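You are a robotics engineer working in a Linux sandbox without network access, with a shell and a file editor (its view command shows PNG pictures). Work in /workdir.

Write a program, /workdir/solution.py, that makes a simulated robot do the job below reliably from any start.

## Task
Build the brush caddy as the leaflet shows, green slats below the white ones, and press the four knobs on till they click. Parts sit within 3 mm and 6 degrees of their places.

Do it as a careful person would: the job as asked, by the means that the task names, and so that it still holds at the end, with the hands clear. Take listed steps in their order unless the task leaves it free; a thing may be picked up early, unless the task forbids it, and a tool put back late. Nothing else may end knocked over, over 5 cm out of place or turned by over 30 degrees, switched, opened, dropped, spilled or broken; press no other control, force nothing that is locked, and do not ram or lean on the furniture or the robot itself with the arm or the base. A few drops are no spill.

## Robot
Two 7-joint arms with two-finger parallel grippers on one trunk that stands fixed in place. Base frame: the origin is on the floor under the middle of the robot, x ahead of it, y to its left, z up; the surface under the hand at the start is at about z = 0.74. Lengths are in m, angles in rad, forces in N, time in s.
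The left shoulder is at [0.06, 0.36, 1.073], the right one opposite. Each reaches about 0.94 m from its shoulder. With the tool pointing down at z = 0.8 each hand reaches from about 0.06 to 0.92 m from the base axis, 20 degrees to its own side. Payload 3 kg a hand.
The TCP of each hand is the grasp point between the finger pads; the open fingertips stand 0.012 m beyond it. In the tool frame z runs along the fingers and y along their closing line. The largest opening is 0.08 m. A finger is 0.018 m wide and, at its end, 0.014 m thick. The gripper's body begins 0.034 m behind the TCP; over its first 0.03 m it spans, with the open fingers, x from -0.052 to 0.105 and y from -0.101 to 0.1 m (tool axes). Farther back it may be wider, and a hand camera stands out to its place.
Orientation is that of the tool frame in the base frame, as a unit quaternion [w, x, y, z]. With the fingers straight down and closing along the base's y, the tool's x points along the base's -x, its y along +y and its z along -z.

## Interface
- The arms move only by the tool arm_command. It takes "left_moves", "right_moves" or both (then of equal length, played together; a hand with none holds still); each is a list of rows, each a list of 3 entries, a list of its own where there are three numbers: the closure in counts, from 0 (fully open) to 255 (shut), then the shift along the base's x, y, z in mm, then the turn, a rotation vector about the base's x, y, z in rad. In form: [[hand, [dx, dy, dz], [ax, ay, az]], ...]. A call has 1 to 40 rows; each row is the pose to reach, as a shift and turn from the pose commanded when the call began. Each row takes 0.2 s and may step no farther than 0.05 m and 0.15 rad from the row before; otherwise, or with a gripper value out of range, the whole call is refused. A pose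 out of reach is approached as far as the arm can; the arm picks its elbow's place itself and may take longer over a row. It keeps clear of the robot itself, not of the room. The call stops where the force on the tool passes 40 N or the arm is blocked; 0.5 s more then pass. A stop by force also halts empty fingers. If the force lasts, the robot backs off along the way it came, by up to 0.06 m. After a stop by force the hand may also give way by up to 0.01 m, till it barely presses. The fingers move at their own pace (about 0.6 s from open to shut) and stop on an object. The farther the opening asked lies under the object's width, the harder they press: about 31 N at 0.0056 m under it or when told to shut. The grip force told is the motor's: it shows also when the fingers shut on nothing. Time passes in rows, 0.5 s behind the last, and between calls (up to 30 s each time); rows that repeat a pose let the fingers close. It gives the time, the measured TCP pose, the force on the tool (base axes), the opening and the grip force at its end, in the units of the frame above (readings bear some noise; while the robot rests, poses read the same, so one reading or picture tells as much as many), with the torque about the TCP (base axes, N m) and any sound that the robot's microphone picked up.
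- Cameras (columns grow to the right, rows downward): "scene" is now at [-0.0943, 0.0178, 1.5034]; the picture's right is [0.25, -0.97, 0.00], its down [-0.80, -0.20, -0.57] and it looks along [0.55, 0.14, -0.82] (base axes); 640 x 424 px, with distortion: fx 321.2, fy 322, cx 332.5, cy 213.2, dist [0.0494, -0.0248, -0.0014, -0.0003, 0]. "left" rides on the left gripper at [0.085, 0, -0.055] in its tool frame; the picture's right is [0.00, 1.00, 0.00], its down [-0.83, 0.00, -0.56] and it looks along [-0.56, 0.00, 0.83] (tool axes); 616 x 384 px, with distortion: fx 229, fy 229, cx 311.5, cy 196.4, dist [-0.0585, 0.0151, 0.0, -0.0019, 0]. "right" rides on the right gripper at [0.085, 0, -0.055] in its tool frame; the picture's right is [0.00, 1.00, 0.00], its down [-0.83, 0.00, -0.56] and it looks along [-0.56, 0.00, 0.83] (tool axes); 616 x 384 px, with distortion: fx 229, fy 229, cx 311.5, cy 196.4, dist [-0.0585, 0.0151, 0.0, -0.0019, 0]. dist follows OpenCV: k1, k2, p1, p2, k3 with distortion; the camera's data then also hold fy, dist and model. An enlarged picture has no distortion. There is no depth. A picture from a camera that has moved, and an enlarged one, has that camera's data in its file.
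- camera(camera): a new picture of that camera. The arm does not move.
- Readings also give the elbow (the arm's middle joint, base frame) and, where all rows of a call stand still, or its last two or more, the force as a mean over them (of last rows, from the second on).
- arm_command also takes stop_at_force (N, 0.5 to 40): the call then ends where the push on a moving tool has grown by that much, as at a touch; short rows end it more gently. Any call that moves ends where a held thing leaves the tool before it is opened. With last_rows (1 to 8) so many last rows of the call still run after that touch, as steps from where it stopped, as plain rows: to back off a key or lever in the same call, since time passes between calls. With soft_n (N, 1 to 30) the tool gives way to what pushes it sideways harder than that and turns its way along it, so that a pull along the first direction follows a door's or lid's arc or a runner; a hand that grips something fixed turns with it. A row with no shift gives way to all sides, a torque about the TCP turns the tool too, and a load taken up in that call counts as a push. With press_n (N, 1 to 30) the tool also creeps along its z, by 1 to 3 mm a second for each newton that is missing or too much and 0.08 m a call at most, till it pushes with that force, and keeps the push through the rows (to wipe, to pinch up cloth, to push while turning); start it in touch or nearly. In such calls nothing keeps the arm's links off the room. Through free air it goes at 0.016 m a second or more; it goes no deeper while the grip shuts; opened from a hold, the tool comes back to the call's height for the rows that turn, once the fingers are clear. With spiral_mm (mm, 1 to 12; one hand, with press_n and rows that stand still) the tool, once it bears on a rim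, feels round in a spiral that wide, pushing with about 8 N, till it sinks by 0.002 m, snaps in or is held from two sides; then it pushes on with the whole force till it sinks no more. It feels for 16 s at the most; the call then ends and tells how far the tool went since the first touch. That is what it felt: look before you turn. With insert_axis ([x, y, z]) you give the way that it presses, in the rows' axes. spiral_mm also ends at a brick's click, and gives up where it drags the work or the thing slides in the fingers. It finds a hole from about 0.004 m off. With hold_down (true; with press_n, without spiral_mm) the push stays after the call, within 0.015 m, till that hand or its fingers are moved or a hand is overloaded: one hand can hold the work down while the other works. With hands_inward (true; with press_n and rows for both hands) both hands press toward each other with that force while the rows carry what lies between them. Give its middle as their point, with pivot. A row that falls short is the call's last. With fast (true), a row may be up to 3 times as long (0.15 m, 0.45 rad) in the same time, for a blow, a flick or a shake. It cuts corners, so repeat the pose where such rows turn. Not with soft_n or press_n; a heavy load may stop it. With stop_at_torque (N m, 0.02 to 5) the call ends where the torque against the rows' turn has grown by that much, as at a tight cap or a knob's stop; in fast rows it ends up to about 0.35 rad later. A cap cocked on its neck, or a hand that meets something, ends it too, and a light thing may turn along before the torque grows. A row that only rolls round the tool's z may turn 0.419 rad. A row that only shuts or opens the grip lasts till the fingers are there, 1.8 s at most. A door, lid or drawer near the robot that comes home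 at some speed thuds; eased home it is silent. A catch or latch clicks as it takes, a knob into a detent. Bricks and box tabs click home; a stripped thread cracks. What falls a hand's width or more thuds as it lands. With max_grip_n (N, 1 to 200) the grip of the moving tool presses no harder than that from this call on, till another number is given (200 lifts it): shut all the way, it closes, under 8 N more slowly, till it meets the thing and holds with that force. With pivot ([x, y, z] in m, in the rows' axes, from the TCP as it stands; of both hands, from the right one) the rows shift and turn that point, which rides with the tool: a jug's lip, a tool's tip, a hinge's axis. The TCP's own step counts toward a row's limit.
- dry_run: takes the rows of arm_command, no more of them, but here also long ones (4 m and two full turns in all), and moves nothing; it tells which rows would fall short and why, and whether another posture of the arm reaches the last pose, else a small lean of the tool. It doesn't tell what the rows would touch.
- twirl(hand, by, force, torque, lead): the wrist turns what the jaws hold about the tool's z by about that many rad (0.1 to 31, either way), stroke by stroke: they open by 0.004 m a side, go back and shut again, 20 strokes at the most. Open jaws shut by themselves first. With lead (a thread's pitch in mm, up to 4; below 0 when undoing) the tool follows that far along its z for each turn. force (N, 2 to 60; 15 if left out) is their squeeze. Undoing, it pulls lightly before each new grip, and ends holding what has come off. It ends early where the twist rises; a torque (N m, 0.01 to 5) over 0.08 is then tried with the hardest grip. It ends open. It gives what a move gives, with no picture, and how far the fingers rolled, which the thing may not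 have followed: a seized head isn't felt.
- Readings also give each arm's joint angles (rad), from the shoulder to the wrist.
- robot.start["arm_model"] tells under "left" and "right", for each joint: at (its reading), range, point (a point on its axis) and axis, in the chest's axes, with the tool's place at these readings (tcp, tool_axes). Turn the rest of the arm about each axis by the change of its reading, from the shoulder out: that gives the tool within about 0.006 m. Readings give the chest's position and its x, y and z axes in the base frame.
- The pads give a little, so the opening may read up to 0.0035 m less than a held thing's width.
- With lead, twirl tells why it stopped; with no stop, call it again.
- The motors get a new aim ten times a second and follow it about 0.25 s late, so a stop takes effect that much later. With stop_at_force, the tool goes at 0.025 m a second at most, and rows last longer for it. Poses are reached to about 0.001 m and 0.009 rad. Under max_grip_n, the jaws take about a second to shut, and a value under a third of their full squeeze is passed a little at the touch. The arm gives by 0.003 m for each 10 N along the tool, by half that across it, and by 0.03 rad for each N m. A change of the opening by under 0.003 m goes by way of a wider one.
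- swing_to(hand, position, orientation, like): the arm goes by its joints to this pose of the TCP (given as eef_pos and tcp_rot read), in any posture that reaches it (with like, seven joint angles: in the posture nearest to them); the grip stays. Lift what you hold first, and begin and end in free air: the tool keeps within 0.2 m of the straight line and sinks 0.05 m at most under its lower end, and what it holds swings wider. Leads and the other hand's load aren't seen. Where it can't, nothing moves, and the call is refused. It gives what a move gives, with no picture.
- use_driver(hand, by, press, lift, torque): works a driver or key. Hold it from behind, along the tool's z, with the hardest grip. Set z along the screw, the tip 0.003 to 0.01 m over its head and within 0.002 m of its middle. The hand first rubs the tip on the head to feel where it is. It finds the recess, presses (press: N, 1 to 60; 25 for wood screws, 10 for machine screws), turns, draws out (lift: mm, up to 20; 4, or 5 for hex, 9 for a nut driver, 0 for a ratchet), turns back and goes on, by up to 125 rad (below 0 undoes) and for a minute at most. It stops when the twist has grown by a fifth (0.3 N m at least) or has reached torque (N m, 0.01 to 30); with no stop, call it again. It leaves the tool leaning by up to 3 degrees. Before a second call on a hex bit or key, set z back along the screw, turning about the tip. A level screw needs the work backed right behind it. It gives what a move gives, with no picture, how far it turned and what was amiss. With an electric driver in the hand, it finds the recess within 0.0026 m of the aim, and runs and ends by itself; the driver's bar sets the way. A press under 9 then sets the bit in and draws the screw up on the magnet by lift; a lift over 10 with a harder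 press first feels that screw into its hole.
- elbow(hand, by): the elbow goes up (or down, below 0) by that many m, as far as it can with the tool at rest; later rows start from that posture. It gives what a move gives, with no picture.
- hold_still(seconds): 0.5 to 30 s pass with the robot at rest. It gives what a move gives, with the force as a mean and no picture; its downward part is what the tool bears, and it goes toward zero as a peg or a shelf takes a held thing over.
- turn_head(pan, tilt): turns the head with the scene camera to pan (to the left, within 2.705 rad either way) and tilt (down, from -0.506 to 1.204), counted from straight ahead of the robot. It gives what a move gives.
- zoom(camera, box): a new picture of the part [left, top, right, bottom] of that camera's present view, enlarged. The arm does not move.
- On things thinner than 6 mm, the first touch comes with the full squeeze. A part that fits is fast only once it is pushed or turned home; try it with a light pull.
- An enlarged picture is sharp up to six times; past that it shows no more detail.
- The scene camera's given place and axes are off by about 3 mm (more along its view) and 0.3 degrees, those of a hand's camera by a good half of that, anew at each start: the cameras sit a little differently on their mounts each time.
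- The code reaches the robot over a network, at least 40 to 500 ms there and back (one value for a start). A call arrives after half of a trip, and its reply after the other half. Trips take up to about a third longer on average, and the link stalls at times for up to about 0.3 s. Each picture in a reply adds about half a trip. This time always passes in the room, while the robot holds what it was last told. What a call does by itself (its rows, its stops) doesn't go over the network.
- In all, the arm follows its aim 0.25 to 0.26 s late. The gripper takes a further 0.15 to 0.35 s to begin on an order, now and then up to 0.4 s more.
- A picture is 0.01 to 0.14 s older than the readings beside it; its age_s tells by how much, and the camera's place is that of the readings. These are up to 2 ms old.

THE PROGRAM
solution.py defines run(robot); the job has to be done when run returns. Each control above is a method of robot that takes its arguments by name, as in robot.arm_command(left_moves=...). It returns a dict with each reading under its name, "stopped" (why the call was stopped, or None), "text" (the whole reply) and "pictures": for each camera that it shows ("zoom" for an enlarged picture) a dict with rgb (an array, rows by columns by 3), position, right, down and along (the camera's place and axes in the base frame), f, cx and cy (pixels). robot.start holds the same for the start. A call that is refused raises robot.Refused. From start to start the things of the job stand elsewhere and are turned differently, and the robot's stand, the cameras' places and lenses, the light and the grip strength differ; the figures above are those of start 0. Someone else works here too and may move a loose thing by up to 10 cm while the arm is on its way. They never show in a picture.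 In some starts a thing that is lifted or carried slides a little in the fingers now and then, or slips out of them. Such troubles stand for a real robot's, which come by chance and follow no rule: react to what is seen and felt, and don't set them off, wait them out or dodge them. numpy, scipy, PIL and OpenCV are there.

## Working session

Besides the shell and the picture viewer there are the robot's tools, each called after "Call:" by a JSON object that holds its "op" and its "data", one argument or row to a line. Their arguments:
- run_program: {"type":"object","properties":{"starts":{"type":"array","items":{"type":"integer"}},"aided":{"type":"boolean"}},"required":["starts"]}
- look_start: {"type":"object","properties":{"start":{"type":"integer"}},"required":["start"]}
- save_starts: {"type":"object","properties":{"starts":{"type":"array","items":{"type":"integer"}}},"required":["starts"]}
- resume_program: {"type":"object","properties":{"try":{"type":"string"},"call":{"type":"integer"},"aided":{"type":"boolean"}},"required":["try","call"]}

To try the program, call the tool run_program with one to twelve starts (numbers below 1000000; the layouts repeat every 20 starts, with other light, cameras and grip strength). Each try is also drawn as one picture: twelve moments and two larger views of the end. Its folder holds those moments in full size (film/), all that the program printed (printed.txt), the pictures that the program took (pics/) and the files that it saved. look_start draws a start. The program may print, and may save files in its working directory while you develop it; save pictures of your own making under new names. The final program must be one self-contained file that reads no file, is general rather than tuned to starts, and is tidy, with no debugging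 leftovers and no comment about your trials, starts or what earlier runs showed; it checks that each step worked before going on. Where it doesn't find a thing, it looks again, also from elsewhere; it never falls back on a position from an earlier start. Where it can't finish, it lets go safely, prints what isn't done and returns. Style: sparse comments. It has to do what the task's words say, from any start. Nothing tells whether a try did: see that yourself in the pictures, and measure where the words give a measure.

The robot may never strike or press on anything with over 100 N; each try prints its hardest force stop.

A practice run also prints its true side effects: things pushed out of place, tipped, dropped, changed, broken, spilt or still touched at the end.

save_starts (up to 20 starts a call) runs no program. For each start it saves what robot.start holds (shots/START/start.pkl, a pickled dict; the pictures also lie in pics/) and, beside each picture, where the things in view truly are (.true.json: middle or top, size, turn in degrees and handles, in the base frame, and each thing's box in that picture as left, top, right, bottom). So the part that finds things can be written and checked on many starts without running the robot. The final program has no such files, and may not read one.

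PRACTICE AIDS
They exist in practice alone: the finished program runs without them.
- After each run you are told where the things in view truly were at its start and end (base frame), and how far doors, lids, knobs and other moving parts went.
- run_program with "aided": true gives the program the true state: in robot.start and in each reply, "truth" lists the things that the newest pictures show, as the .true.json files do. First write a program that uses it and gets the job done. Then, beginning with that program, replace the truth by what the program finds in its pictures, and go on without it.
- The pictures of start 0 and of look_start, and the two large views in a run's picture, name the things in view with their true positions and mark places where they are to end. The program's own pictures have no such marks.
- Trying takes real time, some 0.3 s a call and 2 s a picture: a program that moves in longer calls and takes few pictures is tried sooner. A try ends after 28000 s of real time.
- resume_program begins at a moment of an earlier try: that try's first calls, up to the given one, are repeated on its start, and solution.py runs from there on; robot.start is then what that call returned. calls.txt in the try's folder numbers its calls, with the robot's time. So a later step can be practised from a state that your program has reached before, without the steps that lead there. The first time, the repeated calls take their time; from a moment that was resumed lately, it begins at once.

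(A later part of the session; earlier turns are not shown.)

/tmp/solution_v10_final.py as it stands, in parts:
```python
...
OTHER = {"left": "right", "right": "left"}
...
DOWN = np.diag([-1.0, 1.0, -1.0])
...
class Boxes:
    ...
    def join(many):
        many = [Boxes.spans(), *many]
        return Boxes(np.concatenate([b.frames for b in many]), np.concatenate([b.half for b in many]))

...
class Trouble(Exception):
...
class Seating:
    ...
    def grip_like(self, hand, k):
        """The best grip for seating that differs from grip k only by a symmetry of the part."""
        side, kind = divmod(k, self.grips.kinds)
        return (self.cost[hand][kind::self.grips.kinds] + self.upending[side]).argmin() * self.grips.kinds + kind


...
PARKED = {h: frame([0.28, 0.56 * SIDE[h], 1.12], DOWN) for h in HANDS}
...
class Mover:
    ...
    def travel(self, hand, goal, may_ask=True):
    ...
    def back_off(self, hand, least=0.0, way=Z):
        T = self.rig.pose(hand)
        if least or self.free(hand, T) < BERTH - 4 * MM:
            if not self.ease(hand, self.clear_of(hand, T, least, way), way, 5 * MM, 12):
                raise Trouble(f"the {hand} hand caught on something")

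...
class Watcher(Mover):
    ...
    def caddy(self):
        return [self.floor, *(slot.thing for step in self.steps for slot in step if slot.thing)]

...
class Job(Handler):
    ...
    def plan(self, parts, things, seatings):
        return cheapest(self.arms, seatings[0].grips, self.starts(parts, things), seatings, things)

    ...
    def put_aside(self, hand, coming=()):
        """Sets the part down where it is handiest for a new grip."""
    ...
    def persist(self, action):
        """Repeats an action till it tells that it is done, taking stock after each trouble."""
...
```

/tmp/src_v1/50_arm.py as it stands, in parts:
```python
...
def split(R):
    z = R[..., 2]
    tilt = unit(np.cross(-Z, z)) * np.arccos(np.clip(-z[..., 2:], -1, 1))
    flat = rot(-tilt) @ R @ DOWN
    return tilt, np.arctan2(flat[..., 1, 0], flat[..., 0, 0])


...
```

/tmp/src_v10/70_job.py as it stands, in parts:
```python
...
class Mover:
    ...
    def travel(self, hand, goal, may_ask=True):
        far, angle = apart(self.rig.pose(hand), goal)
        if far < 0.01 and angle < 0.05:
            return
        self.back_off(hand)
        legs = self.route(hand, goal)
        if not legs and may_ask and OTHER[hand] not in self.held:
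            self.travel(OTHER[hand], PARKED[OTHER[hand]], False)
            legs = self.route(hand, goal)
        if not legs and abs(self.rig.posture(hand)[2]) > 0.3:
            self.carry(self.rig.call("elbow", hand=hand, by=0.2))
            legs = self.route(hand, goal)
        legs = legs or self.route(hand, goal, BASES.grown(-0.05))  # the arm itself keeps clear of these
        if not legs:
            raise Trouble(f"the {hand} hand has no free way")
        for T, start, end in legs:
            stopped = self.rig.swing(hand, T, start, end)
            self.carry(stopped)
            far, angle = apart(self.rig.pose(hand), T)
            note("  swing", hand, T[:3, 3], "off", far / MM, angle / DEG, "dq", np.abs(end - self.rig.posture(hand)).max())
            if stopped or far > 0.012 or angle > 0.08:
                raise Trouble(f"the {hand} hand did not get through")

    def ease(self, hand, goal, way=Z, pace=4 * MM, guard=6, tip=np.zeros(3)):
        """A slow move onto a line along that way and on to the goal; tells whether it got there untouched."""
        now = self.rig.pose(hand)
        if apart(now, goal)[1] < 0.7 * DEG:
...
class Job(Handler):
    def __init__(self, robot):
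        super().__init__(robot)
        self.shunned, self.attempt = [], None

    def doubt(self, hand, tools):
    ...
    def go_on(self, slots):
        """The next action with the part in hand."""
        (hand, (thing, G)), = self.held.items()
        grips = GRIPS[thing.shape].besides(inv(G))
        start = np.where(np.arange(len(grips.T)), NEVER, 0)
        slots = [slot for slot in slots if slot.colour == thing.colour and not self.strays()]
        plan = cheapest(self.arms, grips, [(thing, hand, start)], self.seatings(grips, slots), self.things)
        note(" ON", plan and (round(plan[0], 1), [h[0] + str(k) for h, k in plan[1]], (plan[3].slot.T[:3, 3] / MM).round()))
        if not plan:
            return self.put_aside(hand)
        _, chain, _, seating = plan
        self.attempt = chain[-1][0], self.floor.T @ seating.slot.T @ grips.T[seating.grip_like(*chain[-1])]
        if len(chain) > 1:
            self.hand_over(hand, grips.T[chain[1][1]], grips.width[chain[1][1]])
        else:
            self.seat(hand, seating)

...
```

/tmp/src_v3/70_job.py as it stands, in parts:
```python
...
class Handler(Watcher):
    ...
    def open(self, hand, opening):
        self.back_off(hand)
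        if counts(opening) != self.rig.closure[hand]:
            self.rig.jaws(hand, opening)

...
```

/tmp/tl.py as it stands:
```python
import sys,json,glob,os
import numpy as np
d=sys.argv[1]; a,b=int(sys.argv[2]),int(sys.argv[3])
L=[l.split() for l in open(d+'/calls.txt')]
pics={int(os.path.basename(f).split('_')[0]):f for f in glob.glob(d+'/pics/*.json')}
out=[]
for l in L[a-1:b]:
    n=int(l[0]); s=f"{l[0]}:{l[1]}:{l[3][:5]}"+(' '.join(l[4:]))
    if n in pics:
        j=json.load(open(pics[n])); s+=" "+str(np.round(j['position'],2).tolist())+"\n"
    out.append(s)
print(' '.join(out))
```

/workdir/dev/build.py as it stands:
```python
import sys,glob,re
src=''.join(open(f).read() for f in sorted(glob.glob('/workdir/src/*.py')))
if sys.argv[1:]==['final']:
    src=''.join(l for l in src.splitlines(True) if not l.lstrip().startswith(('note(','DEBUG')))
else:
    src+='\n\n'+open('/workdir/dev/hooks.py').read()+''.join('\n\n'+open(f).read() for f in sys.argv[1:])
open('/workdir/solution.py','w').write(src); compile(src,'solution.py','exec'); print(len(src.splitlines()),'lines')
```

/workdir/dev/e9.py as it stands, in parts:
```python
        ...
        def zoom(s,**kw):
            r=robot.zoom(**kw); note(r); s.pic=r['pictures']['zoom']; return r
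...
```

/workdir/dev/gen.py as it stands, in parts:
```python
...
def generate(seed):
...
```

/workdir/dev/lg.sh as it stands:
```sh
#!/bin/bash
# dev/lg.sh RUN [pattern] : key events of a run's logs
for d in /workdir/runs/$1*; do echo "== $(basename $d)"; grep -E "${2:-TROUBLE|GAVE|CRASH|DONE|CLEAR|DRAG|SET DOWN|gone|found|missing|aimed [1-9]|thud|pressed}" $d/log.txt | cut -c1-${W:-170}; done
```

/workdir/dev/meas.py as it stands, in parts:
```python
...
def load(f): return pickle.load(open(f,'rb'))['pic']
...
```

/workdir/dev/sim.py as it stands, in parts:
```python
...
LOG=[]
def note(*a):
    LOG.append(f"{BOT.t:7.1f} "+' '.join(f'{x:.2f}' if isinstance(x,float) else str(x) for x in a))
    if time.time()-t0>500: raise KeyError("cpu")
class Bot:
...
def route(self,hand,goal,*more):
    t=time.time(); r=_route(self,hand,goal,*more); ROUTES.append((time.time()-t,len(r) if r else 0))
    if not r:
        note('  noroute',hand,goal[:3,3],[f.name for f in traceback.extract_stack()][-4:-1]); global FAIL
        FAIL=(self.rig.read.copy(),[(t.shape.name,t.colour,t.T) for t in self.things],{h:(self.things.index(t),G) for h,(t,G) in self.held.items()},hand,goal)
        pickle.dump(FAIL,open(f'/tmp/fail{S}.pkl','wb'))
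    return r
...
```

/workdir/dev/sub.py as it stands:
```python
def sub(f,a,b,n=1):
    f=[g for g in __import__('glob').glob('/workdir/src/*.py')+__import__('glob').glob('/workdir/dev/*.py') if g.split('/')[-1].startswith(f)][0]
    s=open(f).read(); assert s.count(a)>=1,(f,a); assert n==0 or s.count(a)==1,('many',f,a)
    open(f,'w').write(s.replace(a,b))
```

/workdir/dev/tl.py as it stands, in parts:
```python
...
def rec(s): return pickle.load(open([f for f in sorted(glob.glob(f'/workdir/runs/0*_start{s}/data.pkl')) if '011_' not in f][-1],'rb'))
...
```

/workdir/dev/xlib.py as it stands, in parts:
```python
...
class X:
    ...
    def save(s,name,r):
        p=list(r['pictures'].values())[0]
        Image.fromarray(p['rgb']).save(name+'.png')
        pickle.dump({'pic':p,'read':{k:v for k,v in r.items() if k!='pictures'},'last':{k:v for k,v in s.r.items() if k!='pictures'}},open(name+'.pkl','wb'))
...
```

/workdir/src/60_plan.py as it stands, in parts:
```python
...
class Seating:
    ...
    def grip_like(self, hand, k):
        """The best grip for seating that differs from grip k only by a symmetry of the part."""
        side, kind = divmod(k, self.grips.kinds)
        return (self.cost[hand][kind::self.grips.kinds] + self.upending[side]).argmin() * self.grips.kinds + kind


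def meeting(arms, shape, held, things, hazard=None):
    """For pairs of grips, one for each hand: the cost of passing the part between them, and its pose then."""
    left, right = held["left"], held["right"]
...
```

```bash
cd /workdir; export OMP_NUM_THREADS=1; python3 - <<'E'
exec(open('/workdir/dev/sub.py').read())
sub('60','''        return (self.cost[hand][kind::self.grips.kinds] + self.upending[side]).argmin() * self.grips.kinds + kind
''','''        return (self.cost[hand][kind::self.grips.kinds] + self.upending[side]).argmin() * self.grips.kinds + kind

    def upends(self, hand, k):
        return self.upending[k // self.grips.kinds, self.grip_like(hand, k) // self.grips.kinds] > 0
''')
sub('70','''        self.shunned, self.attempt = [], None
''','''        self.shunned, self.regripped, self.attempt = [], [], None
''')
sub('70','''        if not plan:
            return self.put_aside(hand)
''','''        note("  UPENDS" * int(bool(plan and plan[3].upends(*plan[1][-1]))), self.regripped.count(thing))
        if not plan or plan[3].upends(*plan[1][-1]) and self.regripped.count(thing) < 2:
            self.regripped.append(thing)
            return self.put_aside(hand)
''')
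sub('70','''        self.back_off(hand)
        legs = self.route(hand, goal)
        if not legs and may_ask and OTHER[hand] not in self.held:
            self.travel(OTHER[hand], PARKED[OTHER[hand]], False)
            legs = self.route(hand, goal)
''','''        self.back_off(hand)
        legs, other = self.route(hand, goal), OTHER[hand]
        may_ask = may_ask and other not in self.held
        if not legs and may_ask:
            self.travel(other, PARKED[other], False)
            legs = self.route(hand, goal)
''')
sub('70','''            if stopped or far > 0.012 or angle > 0.08:
                raise Trouble(f"the {hand} hand did not get through")
''','''            if stopped or far > 0.012 or angle > 0.08:
                if stopped or not may_ask:
                    raise Trouble(f"the {hand} hand did not get through")
                self.travel(other, PARKED[other], False)
                return self.travel(hand, goal, False)
''')
E
cat > /tmp/posts.py <<'E'
# posts only, on generated and recorded layouts
import sys; ARGS=sys.argv[1:]
exec(open('/workdir/dev/sim.py').read().split("if __name__")[0]); exec(open('/workdir/dev/gen.py').read())
for arg in ARGS:
    S=int(arg)%20+40; rng=np.random.default_rng(int(arg)); LOG.clear(); ROUTES=[]; BOT=Bot(rec(S)['start']); t0=time.time()
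    def identify(views,wanted,known): return [] if known else (generate(int(arg)) if int(arg)>=100 else load(S))
    job=Job(BOT); BOT.arms=job.arms
    try:
        job.persist(job.prepare); job.persist(job.clear_ground)
        while len(job.caddy())<5: job.persist(functools.partial(job.advance,len(job.caddy())+1))
        end='DONE'
    except Trouble as e: end='GAVE UP '+str(e)
    except Exception: end=traceback.format_exc()
    open(f'/tmp/sim{arg}.txt','w').write('\n'.join(LOG)); n=lambda w:sum(w in l for l in LOG)
    print('R',arg,end,f"t={BOT.t:.0f} cpu={time.time()-t0:.0f} trouble {n('TROUBLE')} meet {n('meeting')} down {n('SET DOWN')} upends {n('UPENDS')} final {n('UPENDS 2')}",flush=True)
E
(timeout 560 python3 /tmp/posts.py $(seq 40 59) $(seq 100 140) > /tmp/pA.txt 2>&1 &) ; timeout 560 python3 /tmp/posts.py $(seq 141 200) > /tmp/pB.txt 2>&1; sleep 5; cat /tmp/pA.txt /tmp/pB.txt | wc -l; cat /tmp/pA.txt /tmp/pB.txt | grep -v "meet 0 down 0 upends 0"
```

```text
116
R 44 DONE t=301 cpu=14 trouble 0 meet 0 down 1 upends 1 final 0
R 47 DONE t=299 cpu=7 trouble 0 meet 0 down 1 upends 0 final 0
R 49 DONE t=320 cpu=8 trouble 0 meet 0 down 1 upends 0 final 0
R 58 DONE t=310 cpu=12 trouble 0 meet 0 down 1 upends 1 final 0
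R 108 DONE t=326 cpu=8 trouble 0 meet 0 down 1 upends 0 final 0
R 116 DONE t=301 cpu=16 trouble 0 meet 0 down 1 upends 1 final 0
R 121 DONE t=309 cpu=14 trouble 0 meet 0 down 1 upends 1 final 0
R 158 DONE t=294 cpu=10 trouble 0 meet 0 down 1 upends 1 final 0
R 180 DONE t=297 cpu=15 trouble 0 meet 0 down 1 upends 1 final 0
```

```bash
cd /workdir; export OMP_NUM_THREADS=1; python3 dev/build.py final; python3 dev/lint.py; python3 dev/build.py; cp -r src /tmp/src_v11
```

```text
2431 lines
undefined []
unused def run
long lines 0 comments 18
[]
2515 lines
```

Call:
{"op": "run_program", "data": {
  "starts": [164,178,168]
}}

```text
start 164: the program ran to its end; ended at 1232 s after 647 calls; force stops 0; side effects: none; picture: runs/033_start164/film.png
truly, at the start (base frame, m): caddy floor middle [0.492, -0.029, 0.799], turned -120.0 degrees; grooved post middle [0.531, -0.234, 0.782], turned -15.0 degrees; grooved post middle [0.263, -0.335, 0.782], turned -86.0 degrees; grooved post middle [0.646, -0.368, 0.782], turned -115.0 degrees; grooved post middle [0.419, -0.465, 0.782], turned 124.0 degrees; long slat middle [0.357, 0.251, 0.765], turned -99.0 degrees; long slat middle [0.448, 0.237, 0.765], turned -99.0 degrees; long slat middle [0.222, 0.099, 0.746], turned 88.0 degrees; long slat middle [0.28, 0.248, 0.746], turned -80.0 degrees; short slat middle [0.467, -0.371, 0.746], turned -132.0 degrees; short slat middle [0.632, -0.452, 0.746], turned 164.0 degrees; short slat middle [0.604, -0.27, 0.746], turned 137.0 degrees; short slat middle [0.246, -0.07, 0.746], turned -92.0 degrees; handle board middle [0.567, 0.216, 0.821], turned -95.0 degrees; top rail middle [0.336, -0.067, 0.746], turned -179.0 degrees; top rail middle [0.284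, -0.126, 0.746], turned -3.0 degrees
truly, at the end (base frame, m): caddy floor middle [0.491, -0.031, 0.799], turned -120.0 degrees; grooved post middle [0.587, 0.018, 0.794], turned 149.0 degrees; grooved post middle [0.394, -0.082, 0.794], turned -30.0 degrees; grooved post middle [0.494, -0.14, 0.794], turned 59.0 degrees; grooved post middle [0.488, 0.077, 0.794], turned -120.0 degrees; long slat middle [0.541, -0.061, 0.773], turned 60.0 degrees; long slat middle [0.441, -0.002, 0.773], turned -121.0 degrees; long slat middle [0.54, -0.061, 0.815], turned 60.0 degrees; long slat middle [0.441, -0.002, 0.815], turned 59.0 degrees; short slat middle [0.444, -0.111, 0.773], turned -31.0 degrees; short slat middle [0.538, 0.048, 0.773], turned -31.0 degrees; short slat middle [0.444, -0.111, 0.815], turned 149.0 degrees; short slat middle [0.538, 0.048, 0.815], turned -31.0 degrees; handle board middle [0.49, -0.031, 0.818], turned 60.0 degrees; top rail middle [0.537, 0.048, 0.843], turned -121.0 degrees; top rail middle [0.444, -0.11, 0.843], turned 60.0 degrees

start 178: the program ran to its end; ended at 1735 s after 791 calls; force stops 0; side effects: none; picture: runs/033_start178/film.png
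truly, at the start (base frame, m): caddy floor middle [0.678, 0.051, 0.799], turned -125.0 degrees; grooved post middle [0.519, -0.072, 0.782], turned 72.0 degrees; grooved post middle [0.653, -0.295, 0.782], turned -119.0 degrees; grooved post middle [0.49, -0.445, 0.782], turned 52.0 degrees; grooved post middle [0.892, -0.267, 0.782], turned 58.0 degrees; long slat middle [0.508, 0.332, 0.765], turned -95.0 degrees; long slat middle [0.599, 0.325, 0.765], turned -95.0 degrees; long slat middle [0.645, 0.321, 0.765], turned -95.0 degrees; long slat middle [0.431, 0.354, 0.746], turned -111.0 degrees; short slat middle [0.466, -0.271, 0.746], turned -74.0 degrees; short slat middle [0.354, -0.163, 0.746], turned -79.0 degrees; short slat middle [0.699, -0.231, 0.746], turned -2.0 degrees; short slat middle [0.57, -0.315, 0.746], turned 99.0 degrees; handle board middle [0.718, 0.301, 0.821], turned -99.0 degrees; top rail middle [0.461, 0.107, 0.746], turned 122.0 degrees; top rail middle [0.436, -0.048, 0.746], turned 2.0 degrees
truly, at the end (base frame, m): caddy floor middle [0.678, 0.048, 0.799], turned -124.0 degrees; grooved post middle [0.682, 0.157, 0.794], turned -124.0 degrees; grooved post middle [0.675, -0.061, 0.794], turned 56.0 degrees; grooved post middle [0.578, 0.004, 0.794], turned -34.0 degrees; grooved post middle [0.778, 0.092, 0.794], turned 146.0 degrees; long slat middle [0.63, 0.081, 0.773], turned -124.0 degrees; long slat middle [0.726, 0.016, 0.773], turned -124.0 degrees; long slat middle [0.631, 0.081, 0.815], turned -124.0 degrees; long slat middle [0.727, 0.016, 0.815], turned 56.0 degrees; short slat middle [0.73, 0.125, 0.773], turned -34.0 degrees; short slat middle [0.627, -0.028, 0.773], turned -34.0 degrees; short slat middle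 [0.73, 0.124, 0.815], turned 146.0 degrees; short slat middle [0.626, -0.028, 0.815], turned -34.0 degrees; handle board middle [0.679, 0.048, 0.818], turned -124.0 degrees; top rail middle [0.729, 0.125, 0.843], turned -124.0 degrees; top rail middle [0.626, -0.028, 0.843], turned 55.0 degrees
Taking stock because the green short slat slipped out of the right hand.
Taking stock because the top rail is not where it was.

start 168: the program ran to its end; ended at 1499 s after 690 calls; force stops 0; side effects: none; picture: runs/033_start168/film.png
truly, at the start (base frame, m): caddy floor middle [0.476, 0.102, 0.799], turned -84.0 degrees; grooved post middle [0.565, -0.299, 0.782], turned -126.0 degrees; grooved post middle [0.491, -0.401, 0.782], turned 64.0 degrees; grooved post middle [0.732, -0.131, 0.782], turned 69.0 degrees; grooved post middle [0.258, -0.268, 0.782], turned -1.0 degrees; long slat middle [0.286, 0.308, 0.746], turned 168.0 degrees; long slat middle [0.435, 0.357, 0.765], turned -92.0 degrees; long slat middle [0.481, 0.355, 0.765], turned -92.0 degrees; long slat middle [0.389, 0.358, 0.765], turned -92.0 degrees; short slat middle [0.457, -0.225, 0.746], turned 81.0 degrees; short slat middle [0.612, -0.127, 0.746], turned 166.0 degrees; short slat middle [0.267, -0.115, 0.746], turned 18.0 degrees; short slat middle [0.411, -0.382, 0.746], turned 81.0 degrees; handle board middle [0.554, 0.336, 0.821], turned -91.0 degrees; top rail middle [0.32, 0.172, 0.746], turned -153.0 degrees; top rail middle [0.275, 0.008, 0.746], turned 0.0 degrees
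truly, at the end (base frame, m): caddy floor middle [0.478, 0.097, 0.799], turned -85.0 degrees; grooved post middle [0.412, 0.183, 0.794], turned -86.0 degrees; grooved post middle [0.429, 0.001, 0.794], turned 5.0 degrees; grooved post middle [0.545, 0.011, 0.794], turned 95.0 degrees; grooved post middle [0.528, 0.194, 0.794], turned -175.0 degrees; long slat middle [0.42, 0.092, 0.773], turned -85.0 degrees; long slat middle [0.536, 0.102, 0.773], turned 95.0 degrees; long slat middle [0.536, 0.103, 0.815], turned -85.0 degrees; long slat middle [0.421, 0.092, 0.815], turned 95.0 degrees; short slat middle [0.487, 0.006, 0.773], turned -175.0 degrees; short slat middle [0.47, 0.188, 0.773], turned 5.0 degrees; short slat middle [0.471, 0.189, 0.815], turned -174.0 degrees; short slat middle [0.488, 0.006, 0.815], turned -175.0 degrees; handle board middle [0.479, 0.097, 0.818], turned -85.0 degrees; top rail middle [0.487, 0.006, 0.843], turned 96.0 degrees; top rail middle [0.471, 0.188, 0.843], turned 95.0 degrees
```

```bash
cd /workdir; W=150 dev/lg.sh 033 'TROUBLE|GAVE|DONE|UPENDS|SET DOWN|thud|off [0-9]{2,}\.'; for d in runs/033*; do grep -c "pressed.*snap" $d/log.txt; done; for s in 164 178; do grep -A14 UPENDS runs/033_start$s/log.txt | grep -v swing | cut -c1-150; done; python3 dev/build.py final; python3 dev/lint.py; cp solution.py /tmp/solution_v11_final.py
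```

```text
== 033_start164
 1227.5 c646 p140 DONE
== 033_start168
 1168.6 c520 p113   swing right [0.37 0.03 1.11] off 101.00 0.11 dq 0.31
 1494.4 c683 p143 DONE
== 033_start178
  317.3 c142 p35   UPENDS 0
  317.3 c142 p35 SET DOWN post [ 0.72 -0.14  0.78]
  645.0 c280 p62 TROUBLE the green short slat slipped out of the right hand 
 1308.6 c580 p129 TROUBLE the top rail is not where it was 
 1730.8 c789 p175 DONE
4
4
4
  317.3 c142 p35   UPENDS 0
  317.3 c142 p35 SET DOWN post [ 0.72 -0.14  0.78]
  332.8 c147 p35    > arm_command {'soft_n': 30, 'stop_at_force': 3} row 5 (right hand): the force on the tool changed by as much as  | None [[0.1, 0.
  340.3 c151 p36   spot post 0.97 0.98 d[-0.7 -0.1  0. ] r[-0.   0.   0.1]
  340.3 c151 p36 PLAN post [ 0.72 -0.14  0.78] 1.61 ['l3']
  354.9 c157 p37   spot post 0.93 0.99 d[ 0.7 -1.1  0. ] r[ 0.   0.  -0.3]
  361.3 c160 p38   spot post 0.93 0.98 d[-0.3  0.3  0. ] r[-0.  -0.   0.1]
  363.9 c161 p38   closed 29.80 [-0.1  0.9  2. ] d[-0.2  0.9  0.1] r[-0.2 -0.2  0.4]
2431 lines
undefined []
unused def run
long lines 0 comments 18
[]
```

Call:
{"op": "run_program", "data": {
  "starts": [152,154,155,156]
}}

```text
start 152: the program ran to its end; ended at 1704 s after 742 calls; force stops 0; side effects: none; picture: runs/034_start152/film.png
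truly, at the start (base frame, m): caddy floor middle [0.546, 0.096, 0.799], turned -89.0 degrees; grooved post middle [0.669, 0.011, 0.782], turned 48.0 degrees; grooved post middle [0.55, -0.217, 0.782], turned 46.0 degrees; grooved post middle [0.705, -0.074, 0.782], turned 90.0 degrees; grooved post middle [0.725, -0.136, 0.782], turned 135.0 degrees; long slat middle [0.443, 0.337, 0.765], turned -75.0 degrees; long slat middle [0.354, 0.284, 0.746], turned -74.0 degrees; long slat middle [0.67, 0.158, 0.746], turned -95.0 degrees; long slat middle [0.487, 0.349, 0.765], turned -75.0 degrees; short slat middle [0.322, -0.307, 0.746], turned -66.0 degrees; short slat middle [0.378, 0.137, 0.746], turned -95.0 degrees; short slat middle [0.37, -0.196, 0.746], turned -169.0 degrees; short slat middle [0.43, -0.331, 0.746], turned -112.0 degrees; handle board middle [0.654, 0.374, 0.821], turned -83.0 degrees; top rail middle [0.368, -0.011, 0.746], turned 162.0 degrees; top rail middle [0.44, 0.099, 0.746], turned 0.0 degrees
truly, at the end (base frame, m): caddy floor middle [0.55, 0.093, 0.799], turned -90.0 degrees; grooved post middle [0.609, 0.001, 0.794], turned 89.0 degrees; grooved post middle [0.491, 0.185, 0.794], turned -89.0 degrees; grooved post middle [0.493, 0.001, 0.794], turned 0.0 degrees; grooved post middle [0.607, 0.186, 0.794], turned -179.0 degrees; long slat middle [0.492, 0.093, 0.773], turned -90.0 degrees; long slat middle [0.608, 0.093, 0.773], turned 91.0 degrees; long slat middle [0.608, 0.093, 0.815], turned 91.0 degrees; long slat middle [0.492, 0.092, 0.815], turned -90.0 degrees; short slat middle [0.549, 0.185, 0.773], turned -180.0 degrees; short slat middle [0.55, 0.001, 0.773], turned -180.0 degrees; short slat middle [0.55, 0.0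, 0.815], turned -180.0 degrees; short slat middle [0.549, 0.186, 0.815], turned 0.0 degrees; handle board middle [0.549, 0.093, 0.818], turned -90.0 degrees; top rail middle [0.548, 0.185, 0.843], turned -90.0 degrees; top rail middle [0.551, 0.002, 0.843], turned -90.0 degrees
Taking stock because the white short slat is not where it was.

start 154: the program ran to its end; ended at 1199 s after 640 calls; force stops 0; side effects: none; picture: runs/034_start154/film.png
truly, at the start (base frame, m): caddy floor middle [0.573, 0.06, 0.799], turned -117.0 degrees; grooved post middle [0.417, 0.011, 0.782], turned -178.0 degrees; grooved post middle [0.727, -0.412, 0.782], turned -103.0 degrees; grooved post middle [0.588, -0.311, 0.782], turned -43.0 degrees; grooved post middle [0.35, -0.241, 0.782], turned -179.0 degrees; long slat middle [0.407, 0.293, 0.765], turned -90.0 degrees; long slat middle [0.499, 0.294, 0.765], turned -90.0 degrees; long slat middle [0.545, 0.294, 0.765], turned -90.0 degrees; long slat middle [0.326, 0.191, 0.746], turned 100.0 degrees; short slat middle [0.399, -0.139, 0.765], turned -96.0 degrees; short slat middle [0.45, -0.249, 0.746], turned -16.0 degrees; short slat middle [0.73, -0.294, 0.746], turned -67.0 degrees; short slat middle [0.338, -0.354, 0.746], turned 135.0 degrees; handle board middle [0.686, 0.305, 0.821], turned -84.0 degrees; top rail middle [0.268, 0.236, 0.746], turned 179.0 degrees; top rail middle [0.318, 0.013, 0.746], turned -11.0 degrees
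truly, at the end (base frame, m): caddy floor middle [0.57, 0.056, 0.799], turned -116.0 degrees; grooved post middle [0.478, -0.001, 0.794], turned -27.0 degrees; grooved post middle [0.583, -0.052, 0.794], turned 64.0 degrees; grooved post middle [0.663, 0.114, 0.794], turned 154.0 degrees; grooved post middle [0.559, 0.165, 0.794], turned -115.0 degrees; long slat middle [0.519, 0.082, 0.773], turned -116.0 degrees; long slat middle [0.623, 0.031, 0.815], turned 64.0 degrees; long slat middle [0.519, 0.082, 0.815], turned -116.0 degrees; short slat middle [0.531, -0.027, 0.773], turned 154.0 degrees; short slat middle [0.611, 0.139, 0.773], turned -27.0 degrees; short slat middle [0.612, 0.139, 0.815], turned -26.0 degrees; short slat middle [0.531, -0.026, 0.815], turned -26.0 degrees; handle board middle [0.571, 0.056, 0.818], turned -116.0 degrees; top rail middle [0.53, -0.026, 0.843], turned -116.0 degrees; top rail middle [0.611, 0.138, 0.843], turned -116.0 degrees; ball knob middle [0.582, -0.052, 0.859], turned 61.0 degrees

start 155: the program ran to its end; ended at 1549 s after 760 calls; force stops 0; side effects: none; picture: runs/034_start155/film.png
truly, at the start (base frame, m): caddy floor middle [0.561, 0.122, 0.799], turned -96.0 degrees; grooved post middle [0.573, -0.261, 0.782], turned 62.0 degrees; grooved post middle [0.772, -0.302, 0.782], turned 59.0 degrees; grooved post middle [0.581, -0.196, 0.782], turned 50.0 degrees; grooved post middle [0.756, -0.239, 0.782], turned -30.0 degrees; long slat middle [0.46, 0.381, 0.765], turned -88.0 degrees; long slat middle [0.364, 0.302, 0.746], turned 97.0 degrees; long slat middle [0.724, 0.16, 0.746], turned -94.0 degrees; long slat middle [0.506, 0.383, 0.765], turned -88.0 degrees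; short slat middle [0.436, -0.018, 0.746], turned -84.0 degrees; short slat middle [0.416, -0.355, 0.746], turned 26.0 degrees; short slat middle [0.662, -0.124, 0.746], turned -105.0 degrees; short slat middle [0.487, -0.105, 0.765], turned -90.0 degrees; handle board middle [0.673, 0.358, 0.821], turned -97.0 degrees; top rail middle [0.368, 0.021, 0.746], turned 174.0 degrees; top rail middle [0.433, -0.201, 0.746], turned 99.0 degrees
truly, at the end (base frame, m): caddy floor middle [0.565, 0.123, 0.799], turned -94.0 degrees; grooved post middle [0.513, 0.219, 0.794], turned -93.0 degrees; grooved post middle [0.617, 0.028, 0.794], turned 86.0 degrees; grooved post middle [0.629, 0.211, 0.794], turned 176.0 degrees; grooved post middle [0.502, 0.035, 0.794], turned -5.0 degrees; long slat middle [0.624, 0.12, 0.773], turned 86.0 degrees; long slat middle [0.507, 0.127, 0.773], turned -94.0 degrees; long slat middle [0.508, 0.127, 0.815], turned -94.0 degrees; long slat middle [0.624, 0.119, 0.815], turned 86.0 degrees; short slat middle [0.571, 0.215, 0.773], turned -4.0 degrees; short slat middle [0.56, 0.032, 0.773], turned 176.0 degrees; short slat middle [0.572, 0.216, 0.815], turned -4.0 degrees; short slat middle [0.559, 0.031, 0.815], turned 176.0 degrees; handle board middle [0.565, 0.124, 0.818], turned 86.0 degrees; top rail middle [0.56, 0.032, 0.843], turned 86.0 degrees; top rail middle [0.571, 0.215, 0.843], turned 87.0 degrees
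Taking stock because the knob is not where it was.

start 156: the program ran to its end; ended at 1277 s after 695 calls; force stops 0; side effects: none; picture: runs/034_start156/film.png
truly, at the start (base frame, m): caddy floor middle [0.55, 0.0, 0.799], turned -90.0 degrees; grooved post middle [0.705, -0.254, 0.782], turned -30.0 degrees; grooved post middle [0.354, -0.349, 0.782], turned -140.0 degrees; grooved post middle [0.406, -0.287, 0.782], turned 88.0 degrees; grooved post middle [0.659, -0.327, 0.782], turned 145.0 degrees; long slat middle [0.382, 0.296, 0.761], turned -133.0 degrees; long slat middle [0.768, 0.244, 0.746], turned 91.0 degrees; long slat middle [0.579, 0.25, 0.765], turned -90.0 degrees; long slat middle [0.487, 0.25, 0.765], turned -90.0 degrees; short slat middle [0.54, -0.286, 0.746], turned -166.0 degrees; short slat middle [0.704, 0.092, 0.746], turned -96.0 degrees; short slat middle [0.653, -0.43, 0.746], turned -50.0 degrees; short slat middle [0.695, -0.089, 0.746], turned 127.0 degrees; handle board middle [0.645, 0.253, 0.821], turned -95.0 degrees; top rail middle [0.437, 0.108, 0.746], turned -5.0 degrees; top rail middle [0.366, -0.143, 0.746], turned -21.0 degrees
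truly, at the end (base frame, m): caddy floor middle [0.554, -0.002, 0.799], turned -90.0 degrees; grooved post middle [0.496, -0.093, 0.794], turned 0.0 degrees; grooved post middle [0.612, 0.091, 0.794], turned 180.0 degrees; grooved post middle [0.496, 0.09, 0.794], turned -91.0 degrees; grooved post middle [0.612, -0.093, 0.794], turned 90.0 degrees; long slat middle [0.496, -0.002, 0.773], turned 90.0 degrees; long slat middle [0.612, -0.002, 0.773], turned 90.0 degrees; long slat middle [0.613, -0.001, 0.815], turned -90.0 degrees; long slat middle [0.496, -0.001, 0.815], turned -90.0 degrees; short slat middle [0.554, 0.091, 0.773], turned 1.0 degrees; short slat middle [0.555, -0.093, 0.773], turned 0.0 degrees; short slat middle [0.554, -0.093, 0.815], turned 180.0 degrees; short slat middle [0.554, 0.09, 0.815], turned 1.0 degrees; handle board middle [0.554, -0.001, 0.818], turned 90.0 degrees; top rail middle [0.555, 0.09, 0.843], turned -90.0 degrees; top rail middle [0.554, -0.093, 0.843], turned -90.0 degrees
```

Call:
{"op": "run_program", "data": {
  "starts": [157,159,160,161,162,163]
}}

```text
start 157: the program ran to its end; ended at 1467 s after 744 calls; force stops 0; side effects: none; picture: runs/035_start157/film.png
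truly, at the start (base frame, m): caddy floor middle [0.502, 0.125, 0.799], turned -78.0 degrees; grooved post middle [0.321, -0.014, 0.782], turned 74.0 degrees; grooved post middle [0.3, -0.272, 0.782], turned 57.0 degrees; grooved post middle [0.527, -0.283, 0.782], turned -4.0 degrees; grooved post middle [0.486, -0.191, 0.782], turned 133.0 degrees; long slat middle [0.321, 0.226, 0.746], turned -91.0 degrees; long slat middle [0.43, 0.374, 0.765], turned -104.0 degrees; long slat middle [0.475, 0.363, 0.765], turned -104.0 degrees; long slat middle [0.385, 0.385, 0.765], turned -104.0 degrees; short slat middle [0.387, -0.255, 0.746], turned 123.0 degrees; short slat middle [0.608, -0.134, 0.746], turned 80.0 degrees; short slat middle [0.416, -0.032, 0.746], turned -1.0 degrees; short slat middle [0.256, -0.199, 0.746], turned 10.0 degrees; handle board middle [0.552, 0.365, 0.821], turned -94.0 degrees; top rail middle [0.268, 0.221, 0.746], turned -10.0 degrees; top rail middle [0.257, -0.009, 0.746], turned -180.0 degrees
truly, at the end (base frame, m): caddy floor middle [0.5, 0.124, 0.799], turned -77.0 degrees; grooved post middle [0.577, 0.047, 0.794], turned 103.0 degrees; grooved post middle [0.536, 0.227, 0.794], turned -167.0 degrees; grooved post middle [0.423, 0.201, 0.794], turned -77.0 degrees; grooved post middle [0.464, 0.021, 0.794], turned 13.0 degrees; long slat middle [0.444, 0.111, 0.773], turned 103.0 degrees; long slat middle [0.556, 0.137, 0.773], turned -77.0 degrees; long slat middle [0.556, 0.137, 0.815], turned -77.0 degrees; long slat middle [0.444, 0.111, 0.815], turned 103.0 degrees; short slat middle [0.479, 0.214, 0.773], turned 13.0 degrees; short slat middle [0.52, 0.034, 0.773], turned -167.0 degrees; short slat middle [0.52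, 0.035, 0.815], turned 13.0 degrees; short slat middle [0.48, 0.214, 0.815], turned 13.0 degrees; handle board middle [0.5, 0.124, 0.818], turned 103.0 degrees; top rail middle [0.479, 0.213, 0.843], turned -77.0 degrees; top rail middle [0.52, 0.034, 0.843], turned -78.0 degrees
Taking stock because the top rail slipped out of the right hand.

start 159: the program ran to its end; ended at 1415 s after 737 calls; force stops 0; side effects: none; picture: runs/035_start159/film.png
truly, at the start (base frame, m): caddy floor middle [0.5, 0.1, 0.799], turned -90.0 degrees; grooved post middle [0.342, 0.019, 0.782], turned 147.0 degrees; grooved post middle [0.33, -0.211, 0.782], turned -25.0 degrees; grooved post middle [0.434, -0.276, 0.782], turned -37.0 degrees; grooved post middle [0.418, -0.437, 0.782], turned -162.0 degrees; long slat middle [0.344, 0.394, 0.761], turned 73.0 degrees; long slat middle [0.675, 0.336, 0.746], turned 94.0 degrees; long slat middle [0.49, 0.238, 0.746], turned 177.0 degrees; long slat middle [0.442, 0.378, 0.765], turned -80.0 degrees; short slat middle [0.657, 0.019, 0.746], turned -100.0 degrees; short slat middle [0.59, -0.162, 0.746], turned -141.0 degrees; short slat middle [0.667, -0.295, 0.746], turned -47.0 degrees; short slat middle [0.42, -0.113, 0.765], turned -88.0 degrees; handle board middle [0.605, 0.35, 0.821], turned -90.0 degrees; top rail middle [0.362, 0.212, 0.746], turned -11.0 degrees; top rail middle [0.32, -0.101, 0.746], turned 0.0 degrees
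truly, at the end (base frame, m): caddy floor middle [0.5, 0.102, 0.799], turned -90.0 degrees; grooved post middle [0.557, 0.009, 0.794], turned 90.0 degrees; grooved post middle [0.442, 0.194, 0.794], turned -90.0 degrees; grooved post middle [0.442, 0.01, 0.794], turned -1.0 degrees; long slat middle [0.442, 0.102, 0.773], turned -90.0 degrees; long slat middle [0.558, 0.101, 0.773], turned -90.0 degrees; long slat middle [0.558, 0.101, 0.815], turned -91.0 degrees; long slat middle [0.442, 0.102, 0.815], turned -90.0 degrees; short slat middle [0.5, 0.194, 0.773], turned 180.0 degrees; short slat middle [0.499, 0.01, 0.773], turned 0.0 degrees; short slat middle [0.5, 0.194, 0.815], turned 180.0 degrees; short slat middle [0.499, 0.009, 0.815], turned 0.0 degrees; handle board middle [0.5, 0.101, 0.818], turned -90.0 degrees; top rail middle [0.5, 0.193, 0.843], turned -90.0 degrees; top rail middle [0.499, 0.01, 0.843], turned 89.0 degrees; ball knob middle [0.442, 0.01, 0.859], turned 87.0 degrees

start 160: the program ran to its end; ended at 1758 s after 911 calls; force stops 0; side effects: none; picture: runs/035_start160/film.png
truly, at the start (base frame, m): caddy floor middle [0.423, 0.174, 0.799], turned -4.0 degrees; grooved post middle [0.416, -0.24, 0.782], turned 97.0 degrees; grooved post middle [0.564, -0.238, 0.782], turned 140.0 degrees; grooved post middle [0.452, -0.151, 0.782], turned 143.0 degrees; grooved post middle [0.365, -0.172, 0.782], turned 149.0 degrees; long slat middle [0.371, 0.542, 0.746], turned -4.0 degrees; long slat middle [0.622, 0.36, 0.746], turned -101.0 degrees; long slat middle [0.479, 0.45, 0.765], turned -90.0 degrees; long slat middle [0.456, 0.325, 0.746], turned 5.0 degrees; short slat middle [0.335, 0.026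, 0.765], turned -111.0 degrees; short slat middle [0.599, 0.192, 0.746], turned 123.0 degrees; short slat middle [0.596, -0.108, 0.746], turned -57.0 degrees; short slat middle [0.278, -0.281, 0.746], turned -41.0 degrees; handle board middle [0.546, 0.463, 0.821], turned -92.0 degrees; top rail middle [0.277, 0.378, 0.746], turned 170.0 degrees; top rail middle [0.26, 0.143, 0.746], turned -3.0 degrees
truly, at the end (base frame, m): caddy floor middle [0.436, 0.173, 0.799], turned -5.0 degrees; grooved post middle [0.349, 0.239, 0.794], turned -96.0 degrees; grooved post middle [0.338, 0.125, 0.794], turned -5.0 degrees; grooved post middle [0.522, 0.108, 0.794], turned 84.0 degrees; grooved post middle [0.533, 0.222, 0.794], turned 175.0 degrees; long slat middle [0.431, 0.116, 0.773], turned 175.0 degrees; long slat middle [0.441, 0.231, 0.773], turned 175.0 degrees; long slat middle [0.43, 0.116, 0.815], turned 175.0 degrees; long slat middle [0.441, 0.23, 0.815], turned 175.0 degrees; short slat middle [0.528, 0.165, 0.773], turned 85.0 degrees; short slat middle [0.343, 0.182, 0.773], turned -95.0 degrees; short slat middle [0.528, 0.165, 0.815], turned -95.0 degrees; short slat middle [0.344, 0.182, 0.815], turned 85.0 degrees; handle board middle [0.436, 0.174, 0.818], turned 175.0 degrees; top rail middle [0.343, 0.181, 0.843], turned 175.0 degrees; top rail middle [0.527, 0.165, 0.843], turned 175.0 degrees
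Taking stock because the green long slat slipped out of the left hand.

start 161: the program ran to its end; ended at 1449 s after 783 calls; force stops 0; side effects: none; picture: runs/035_start161/film.png
truly, at the start (base frame, m): caddy floor middle [0.625, 0.076, 0.799], turned -88.0 degrees; grooved post middle [0.741, -0.036, 0.782], turned -144.0 degrees; grooved post middle [0.405, -0.376, 0.782], turned 61.0 degrees; grooved post middle [0.786, 0.06, 0.782], turned -138.0 degrees; grooved post middle [0.445, -0.231, 0.782], turned 168.0 degrees; long slat middle [0.491, 0.3, 0.765], turned -90.0 degrees; long slat middle [0.583, 0.3, 0.765], turned -90.0 degrees; long slat middle [0.796, 0.293, 0.746], turned -101.0 degrees; long slat middle [0.418, 0.309, 0.746], turned -125.0 degrees; short slat middle [0.626, -0.321, 0.746], turned -85.0 degrees; short slat middle [0.746, -0.192, 0.746], turned -161.0 degrees; short slat middle [0.417, -0.119, 0.746], turned -166.0 degrees; short slat middle [0.507, -0.239, 0.761], turned 91.0 degrees; handle board middle [0.7, 0.32, 0.821], turned -87.0 degrees; top rail middle [0.397, 0.129, 0.746], turned -1.0 degrees; top rail middle [0.443, -0.021, 0.746], turned 128.0 degrees
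truly, at the end (base frame, m): caddy floor middle [0.623, 0.078, 0.799], turned -89.0 degrees; grooved post middle [0.567, -0.015, 0.794], turned 1.0 degrees; grooved post middle [0.68, 0.17, 0.794], turned -179.0 degrees; grooved post middle [0.683, -0.013, 0.794], turned 92.0 degrees; grooved post middle [0.563, 0.168, 0.794], turned -89.0 degrees; long slat middle [0.566, 0.077, 0.773], turned -89.0 degrees; long slat middle [0.681, 0.078, 0.773], turned 91.0 degrees; long slat middle [0.681, 0.078, 0.815], turned -89.0 degrees; long slat middle [0.566, 0.076, 0.815], turned -89.0 degrees; short slat middle [0.621, 0.17, 0.773], turned -179.0 degrees; short slat middle [0.625, -0.014, 0.773], turned 1.0 degrees; short slat middle [0.625, -0.014, 0.815], turned 1.0 degrees; short slat middle [0.622, 0.17, 0.815], turned -179.0 degrees; handle board middle [0.623, 0.078, 0.818], turned 91.0 degrees; top rail middle [0.621, 0.169, 0.843], turned 91.0 degrees; top rail middle [0.626, -0.014, 0.843], turned -89.0 degrees
Taking stock because the white long slat slipped out of the left hand.
Taking stock because the left hand did not get through.

start 162: the program ran to its end; ended at 1474 s after 687 calls; force stops 0; side effects: none; picture: runs/035_start162/film.png
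truly, at the start (base frame, m): caddy floor middle [0.622, 0.046, 0.799], turned 87.0 degrees; grooved post middle [0.404, -0.406, 0.782], turned 109.0 degrees; grooved post middle [0.466, -0.162, 0.782], turned -15.0 degrees; grooved post middle [0.793, 0.063, 0.782], turned -95.0 degrees; grooved post middle [0.517, -0.409, 0.782], turned 119.0 degrees; long slat middle [0.788, 0.208, 0.746], turned 92.0 degrees; long slat middle [0.546, 0.279, 0.765], turned -85.0 degrees; long slat middle [0.591, 0.283, 0.765], turned -85.0 degrees; long slat middle [0.429, 0.418, 0.746], turned 35.0 degrees; short slat middle [0.436, -0.29, 0.746], turned 118.0 degrees; short slat middle [0.757, -0.087, 0.746], turned -68.0 degrees; short slat middle [0.645, -0.36, 0.746], turned 120.0 degrees; short slat middle [0.573, -0.184, 0.765], turned -108.0 degrees; handle board middle [0.699, 0.334, 0.821], turned -88.0 degrees; top rail middle [0.411, 0.141, 0.746], turned 12.0 degrees; top rail middle [0.385, -0.065, 0.746], turned 0.0 degrees
truly, at the end (base frame, m): caddy floor middle [0.621, 0.046, 0.799], turned 87.0 degrees; grooved post middle [0.568, 0.141, 0.794], turned -92.0 degrees; grooved post middle [0.674, -0.049, 0.794], turned 87.0 degrees; grooved post middle [0.684, 0.135, 0.794], turned 178.0 degrees; grooved post middle [0.558, -0.043, 0.794], turned -2.0 degrees; long slat middle [0.563, 0.049, 0.773], turned -93.0 degrees; long slat middle [0.679, 0.044, 0.773], turned 87.0 degrees; long slat middle [0.563, 0.049, 0.815], turned -93.0 degrees; long slat middle [0.679, 0.043, 0.815], turned -93.0 degrees; short slat middle [0.616, -0.045, 0.773], turned 177.0 degrees; short slat middle [0.626, 0.137, 0.815], turned -3.0 degrees; short slat middle [0.617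, -0.045, 0.815], turned -3.0 degrees; handle board middle [0.621, 0.046, 0.818], turned 87.0 degrees; top rail middle [0.625, 0.138, 0.843], turned 87.0 degrees; top rail middle [0.616, -0.046, 0.843], turned 87.0 degrees; ball knob middle [0.568, 0.141, 0.859], turned -143.0 degrees

start 163: the program ran to its end; ended at 1472 s after 663 calls; force stops 0; side effects: none; picture: runs/035_start163/film.png
truly, at the start (base frame, m): caddy floor middle [0.462, 0.116, 0.799], turned -88.0 degrees; grooved post middle [0.587, 0.022, 0.782], turned -65.0 degrees; grooved post middle [0.544, -0.236, 0.782], turned -162.0 degrees; grooved post middle [0.295, -0.29, 0.782], turned -93.0 degrees; grooved post middle [0.471, -0.222, 0.782], turned 117.0 degrees; long slat middle [0.385, 0.39, 0.765], turned -87.0 degrees; long slat middle [0.477, 0.395, 0.765], turned -87.0 degrees; long slat middle [0.657, 0.167, 0.746], turned 127.0 degrees; long slat middle [0.431, 0.392, 0.765], turned -87.0 degrees; short slat middle [0.397, -0.216, 0.746], turned 107.0 degrees; short slat middle [0.325, -0.062, 0.746], turned 92.0 degrees; short slat middle [0.66, 0.002, 0.746], turned 104.0 degrees; short slat middle [0.658, -0.137, 0.746], turned -105.0 degrees; handle board middle [0.612, 0.359, 0.821], turned -118.0 degrees; top rail middle [0.327, 0.356, 0.746], turned 5.0 degrees; top rail middle [0.322, 0.157, 0.746], turned 180.0 degrees
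truly, at the end (base frame, m): caddy floor middle [0.462, 0.115, 0.799], turned -87.0 degrees; grooved post middle [0.525, 0.026, 0.794], turned 93.0 degrees; grooved post middle [0.515, 0.21, 0.794], turned -177.0 degrees; grooved post middle [0.399, 0.204, 0.794], turned -86.0 degrees; grooved post middle [0.409, 0.02, 0.794], turned 3.0 degrees; long slat middle [0.404, 0.112, 0.773], turned 93.0 degrees; long slat middle [0.519, 0.119, 0.815], turned -87.0 degrees; long slat middle [0.404, 0.112, 0.815], turned 93.0 degrees; short slat middle [0.467, 0.024, 0.773], turned -177.0 degrees; short slat middle [0.457, 0.206, 0.773], turned -177.0 degrees; short slat middle [0.467, 0.023, 0.815], turned -177.0 degrees; short slat middle [0.457, 0.207, 0.815], turned -177.0 degrees; handle board middle [0.462, 0.115, 0.818], turned 93.0 degrees; top rail middle [0.457, 0.207, 0.843], turned 93.0 degrees; top rail middle [0.467, 0.023, 0.843], turned 93.0 degrees; ball knob middle [0.525, 0.026, 0.859], turned -99.0 degrees
```

```bash
cd /workdir; export OMP_NUM_THREADS=1; python3 - <<'E'
from PIL import Image, ImageDraw
import glob
ds=sorted(glob.glob('runs/034_*')+glob.glob('runs/035_*'))
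W=Image.new('RGB',(5*330,2*270)); V=Image.new('RGB',(5*370,2*231))
for i,d in enumerate(ds):
    im=Image.open(sorted(glob.glob(d+'/film/*.png'))[-1]).convert('RGB'); w,h=im.size
    c=im.crop((int(w*.33),int(h*.26),int(w*.67),int(h*.70))).resize((330,270),Image.LANCZOS)
    ImageDraw.Draw(c).text((4,4),d[-3:],fill='yellow'); W.paste(c,((i%5)*330,(i//5)*270))
    c=Image.open(sorted(glob.glob(d+'/pics/*zoom.png'))[-1]).convert('RGB').resize((370,231),Image.LANCZOS)
    ImageDraw.Draw(c).text((4,4),d[-3:],fill='yellow'); V.paste(c,((i%5)*370,(i//5)*231))
W.save('/tmp/ends035.png'); V.save('/tmp/hand035.png')
E
grep -l Stopped runs/034_*/printed.txt runs/035_*/printed.txt; for d in runs/034_* runs/035_*; do cmp $d/solution.py solution.py; done; cmp solution.py /tmp/solution_v11_final.py && echo same; grep -nE "open\(|pickle|note\(|truth|DEBUG" solution.py; grep -nE "^(import|from) " solution.py
```

```text
same
2:import collections
3:import contextlib
4:import functools
5:import itertools
7:import cv2
8:import numpy as np
9:from scipy import ndimage
10:from scipy.linalg import eigh
11:from scipy.sparse.csgraph import dijkstra
12:from scipy.spatial.transform import Rotation
```

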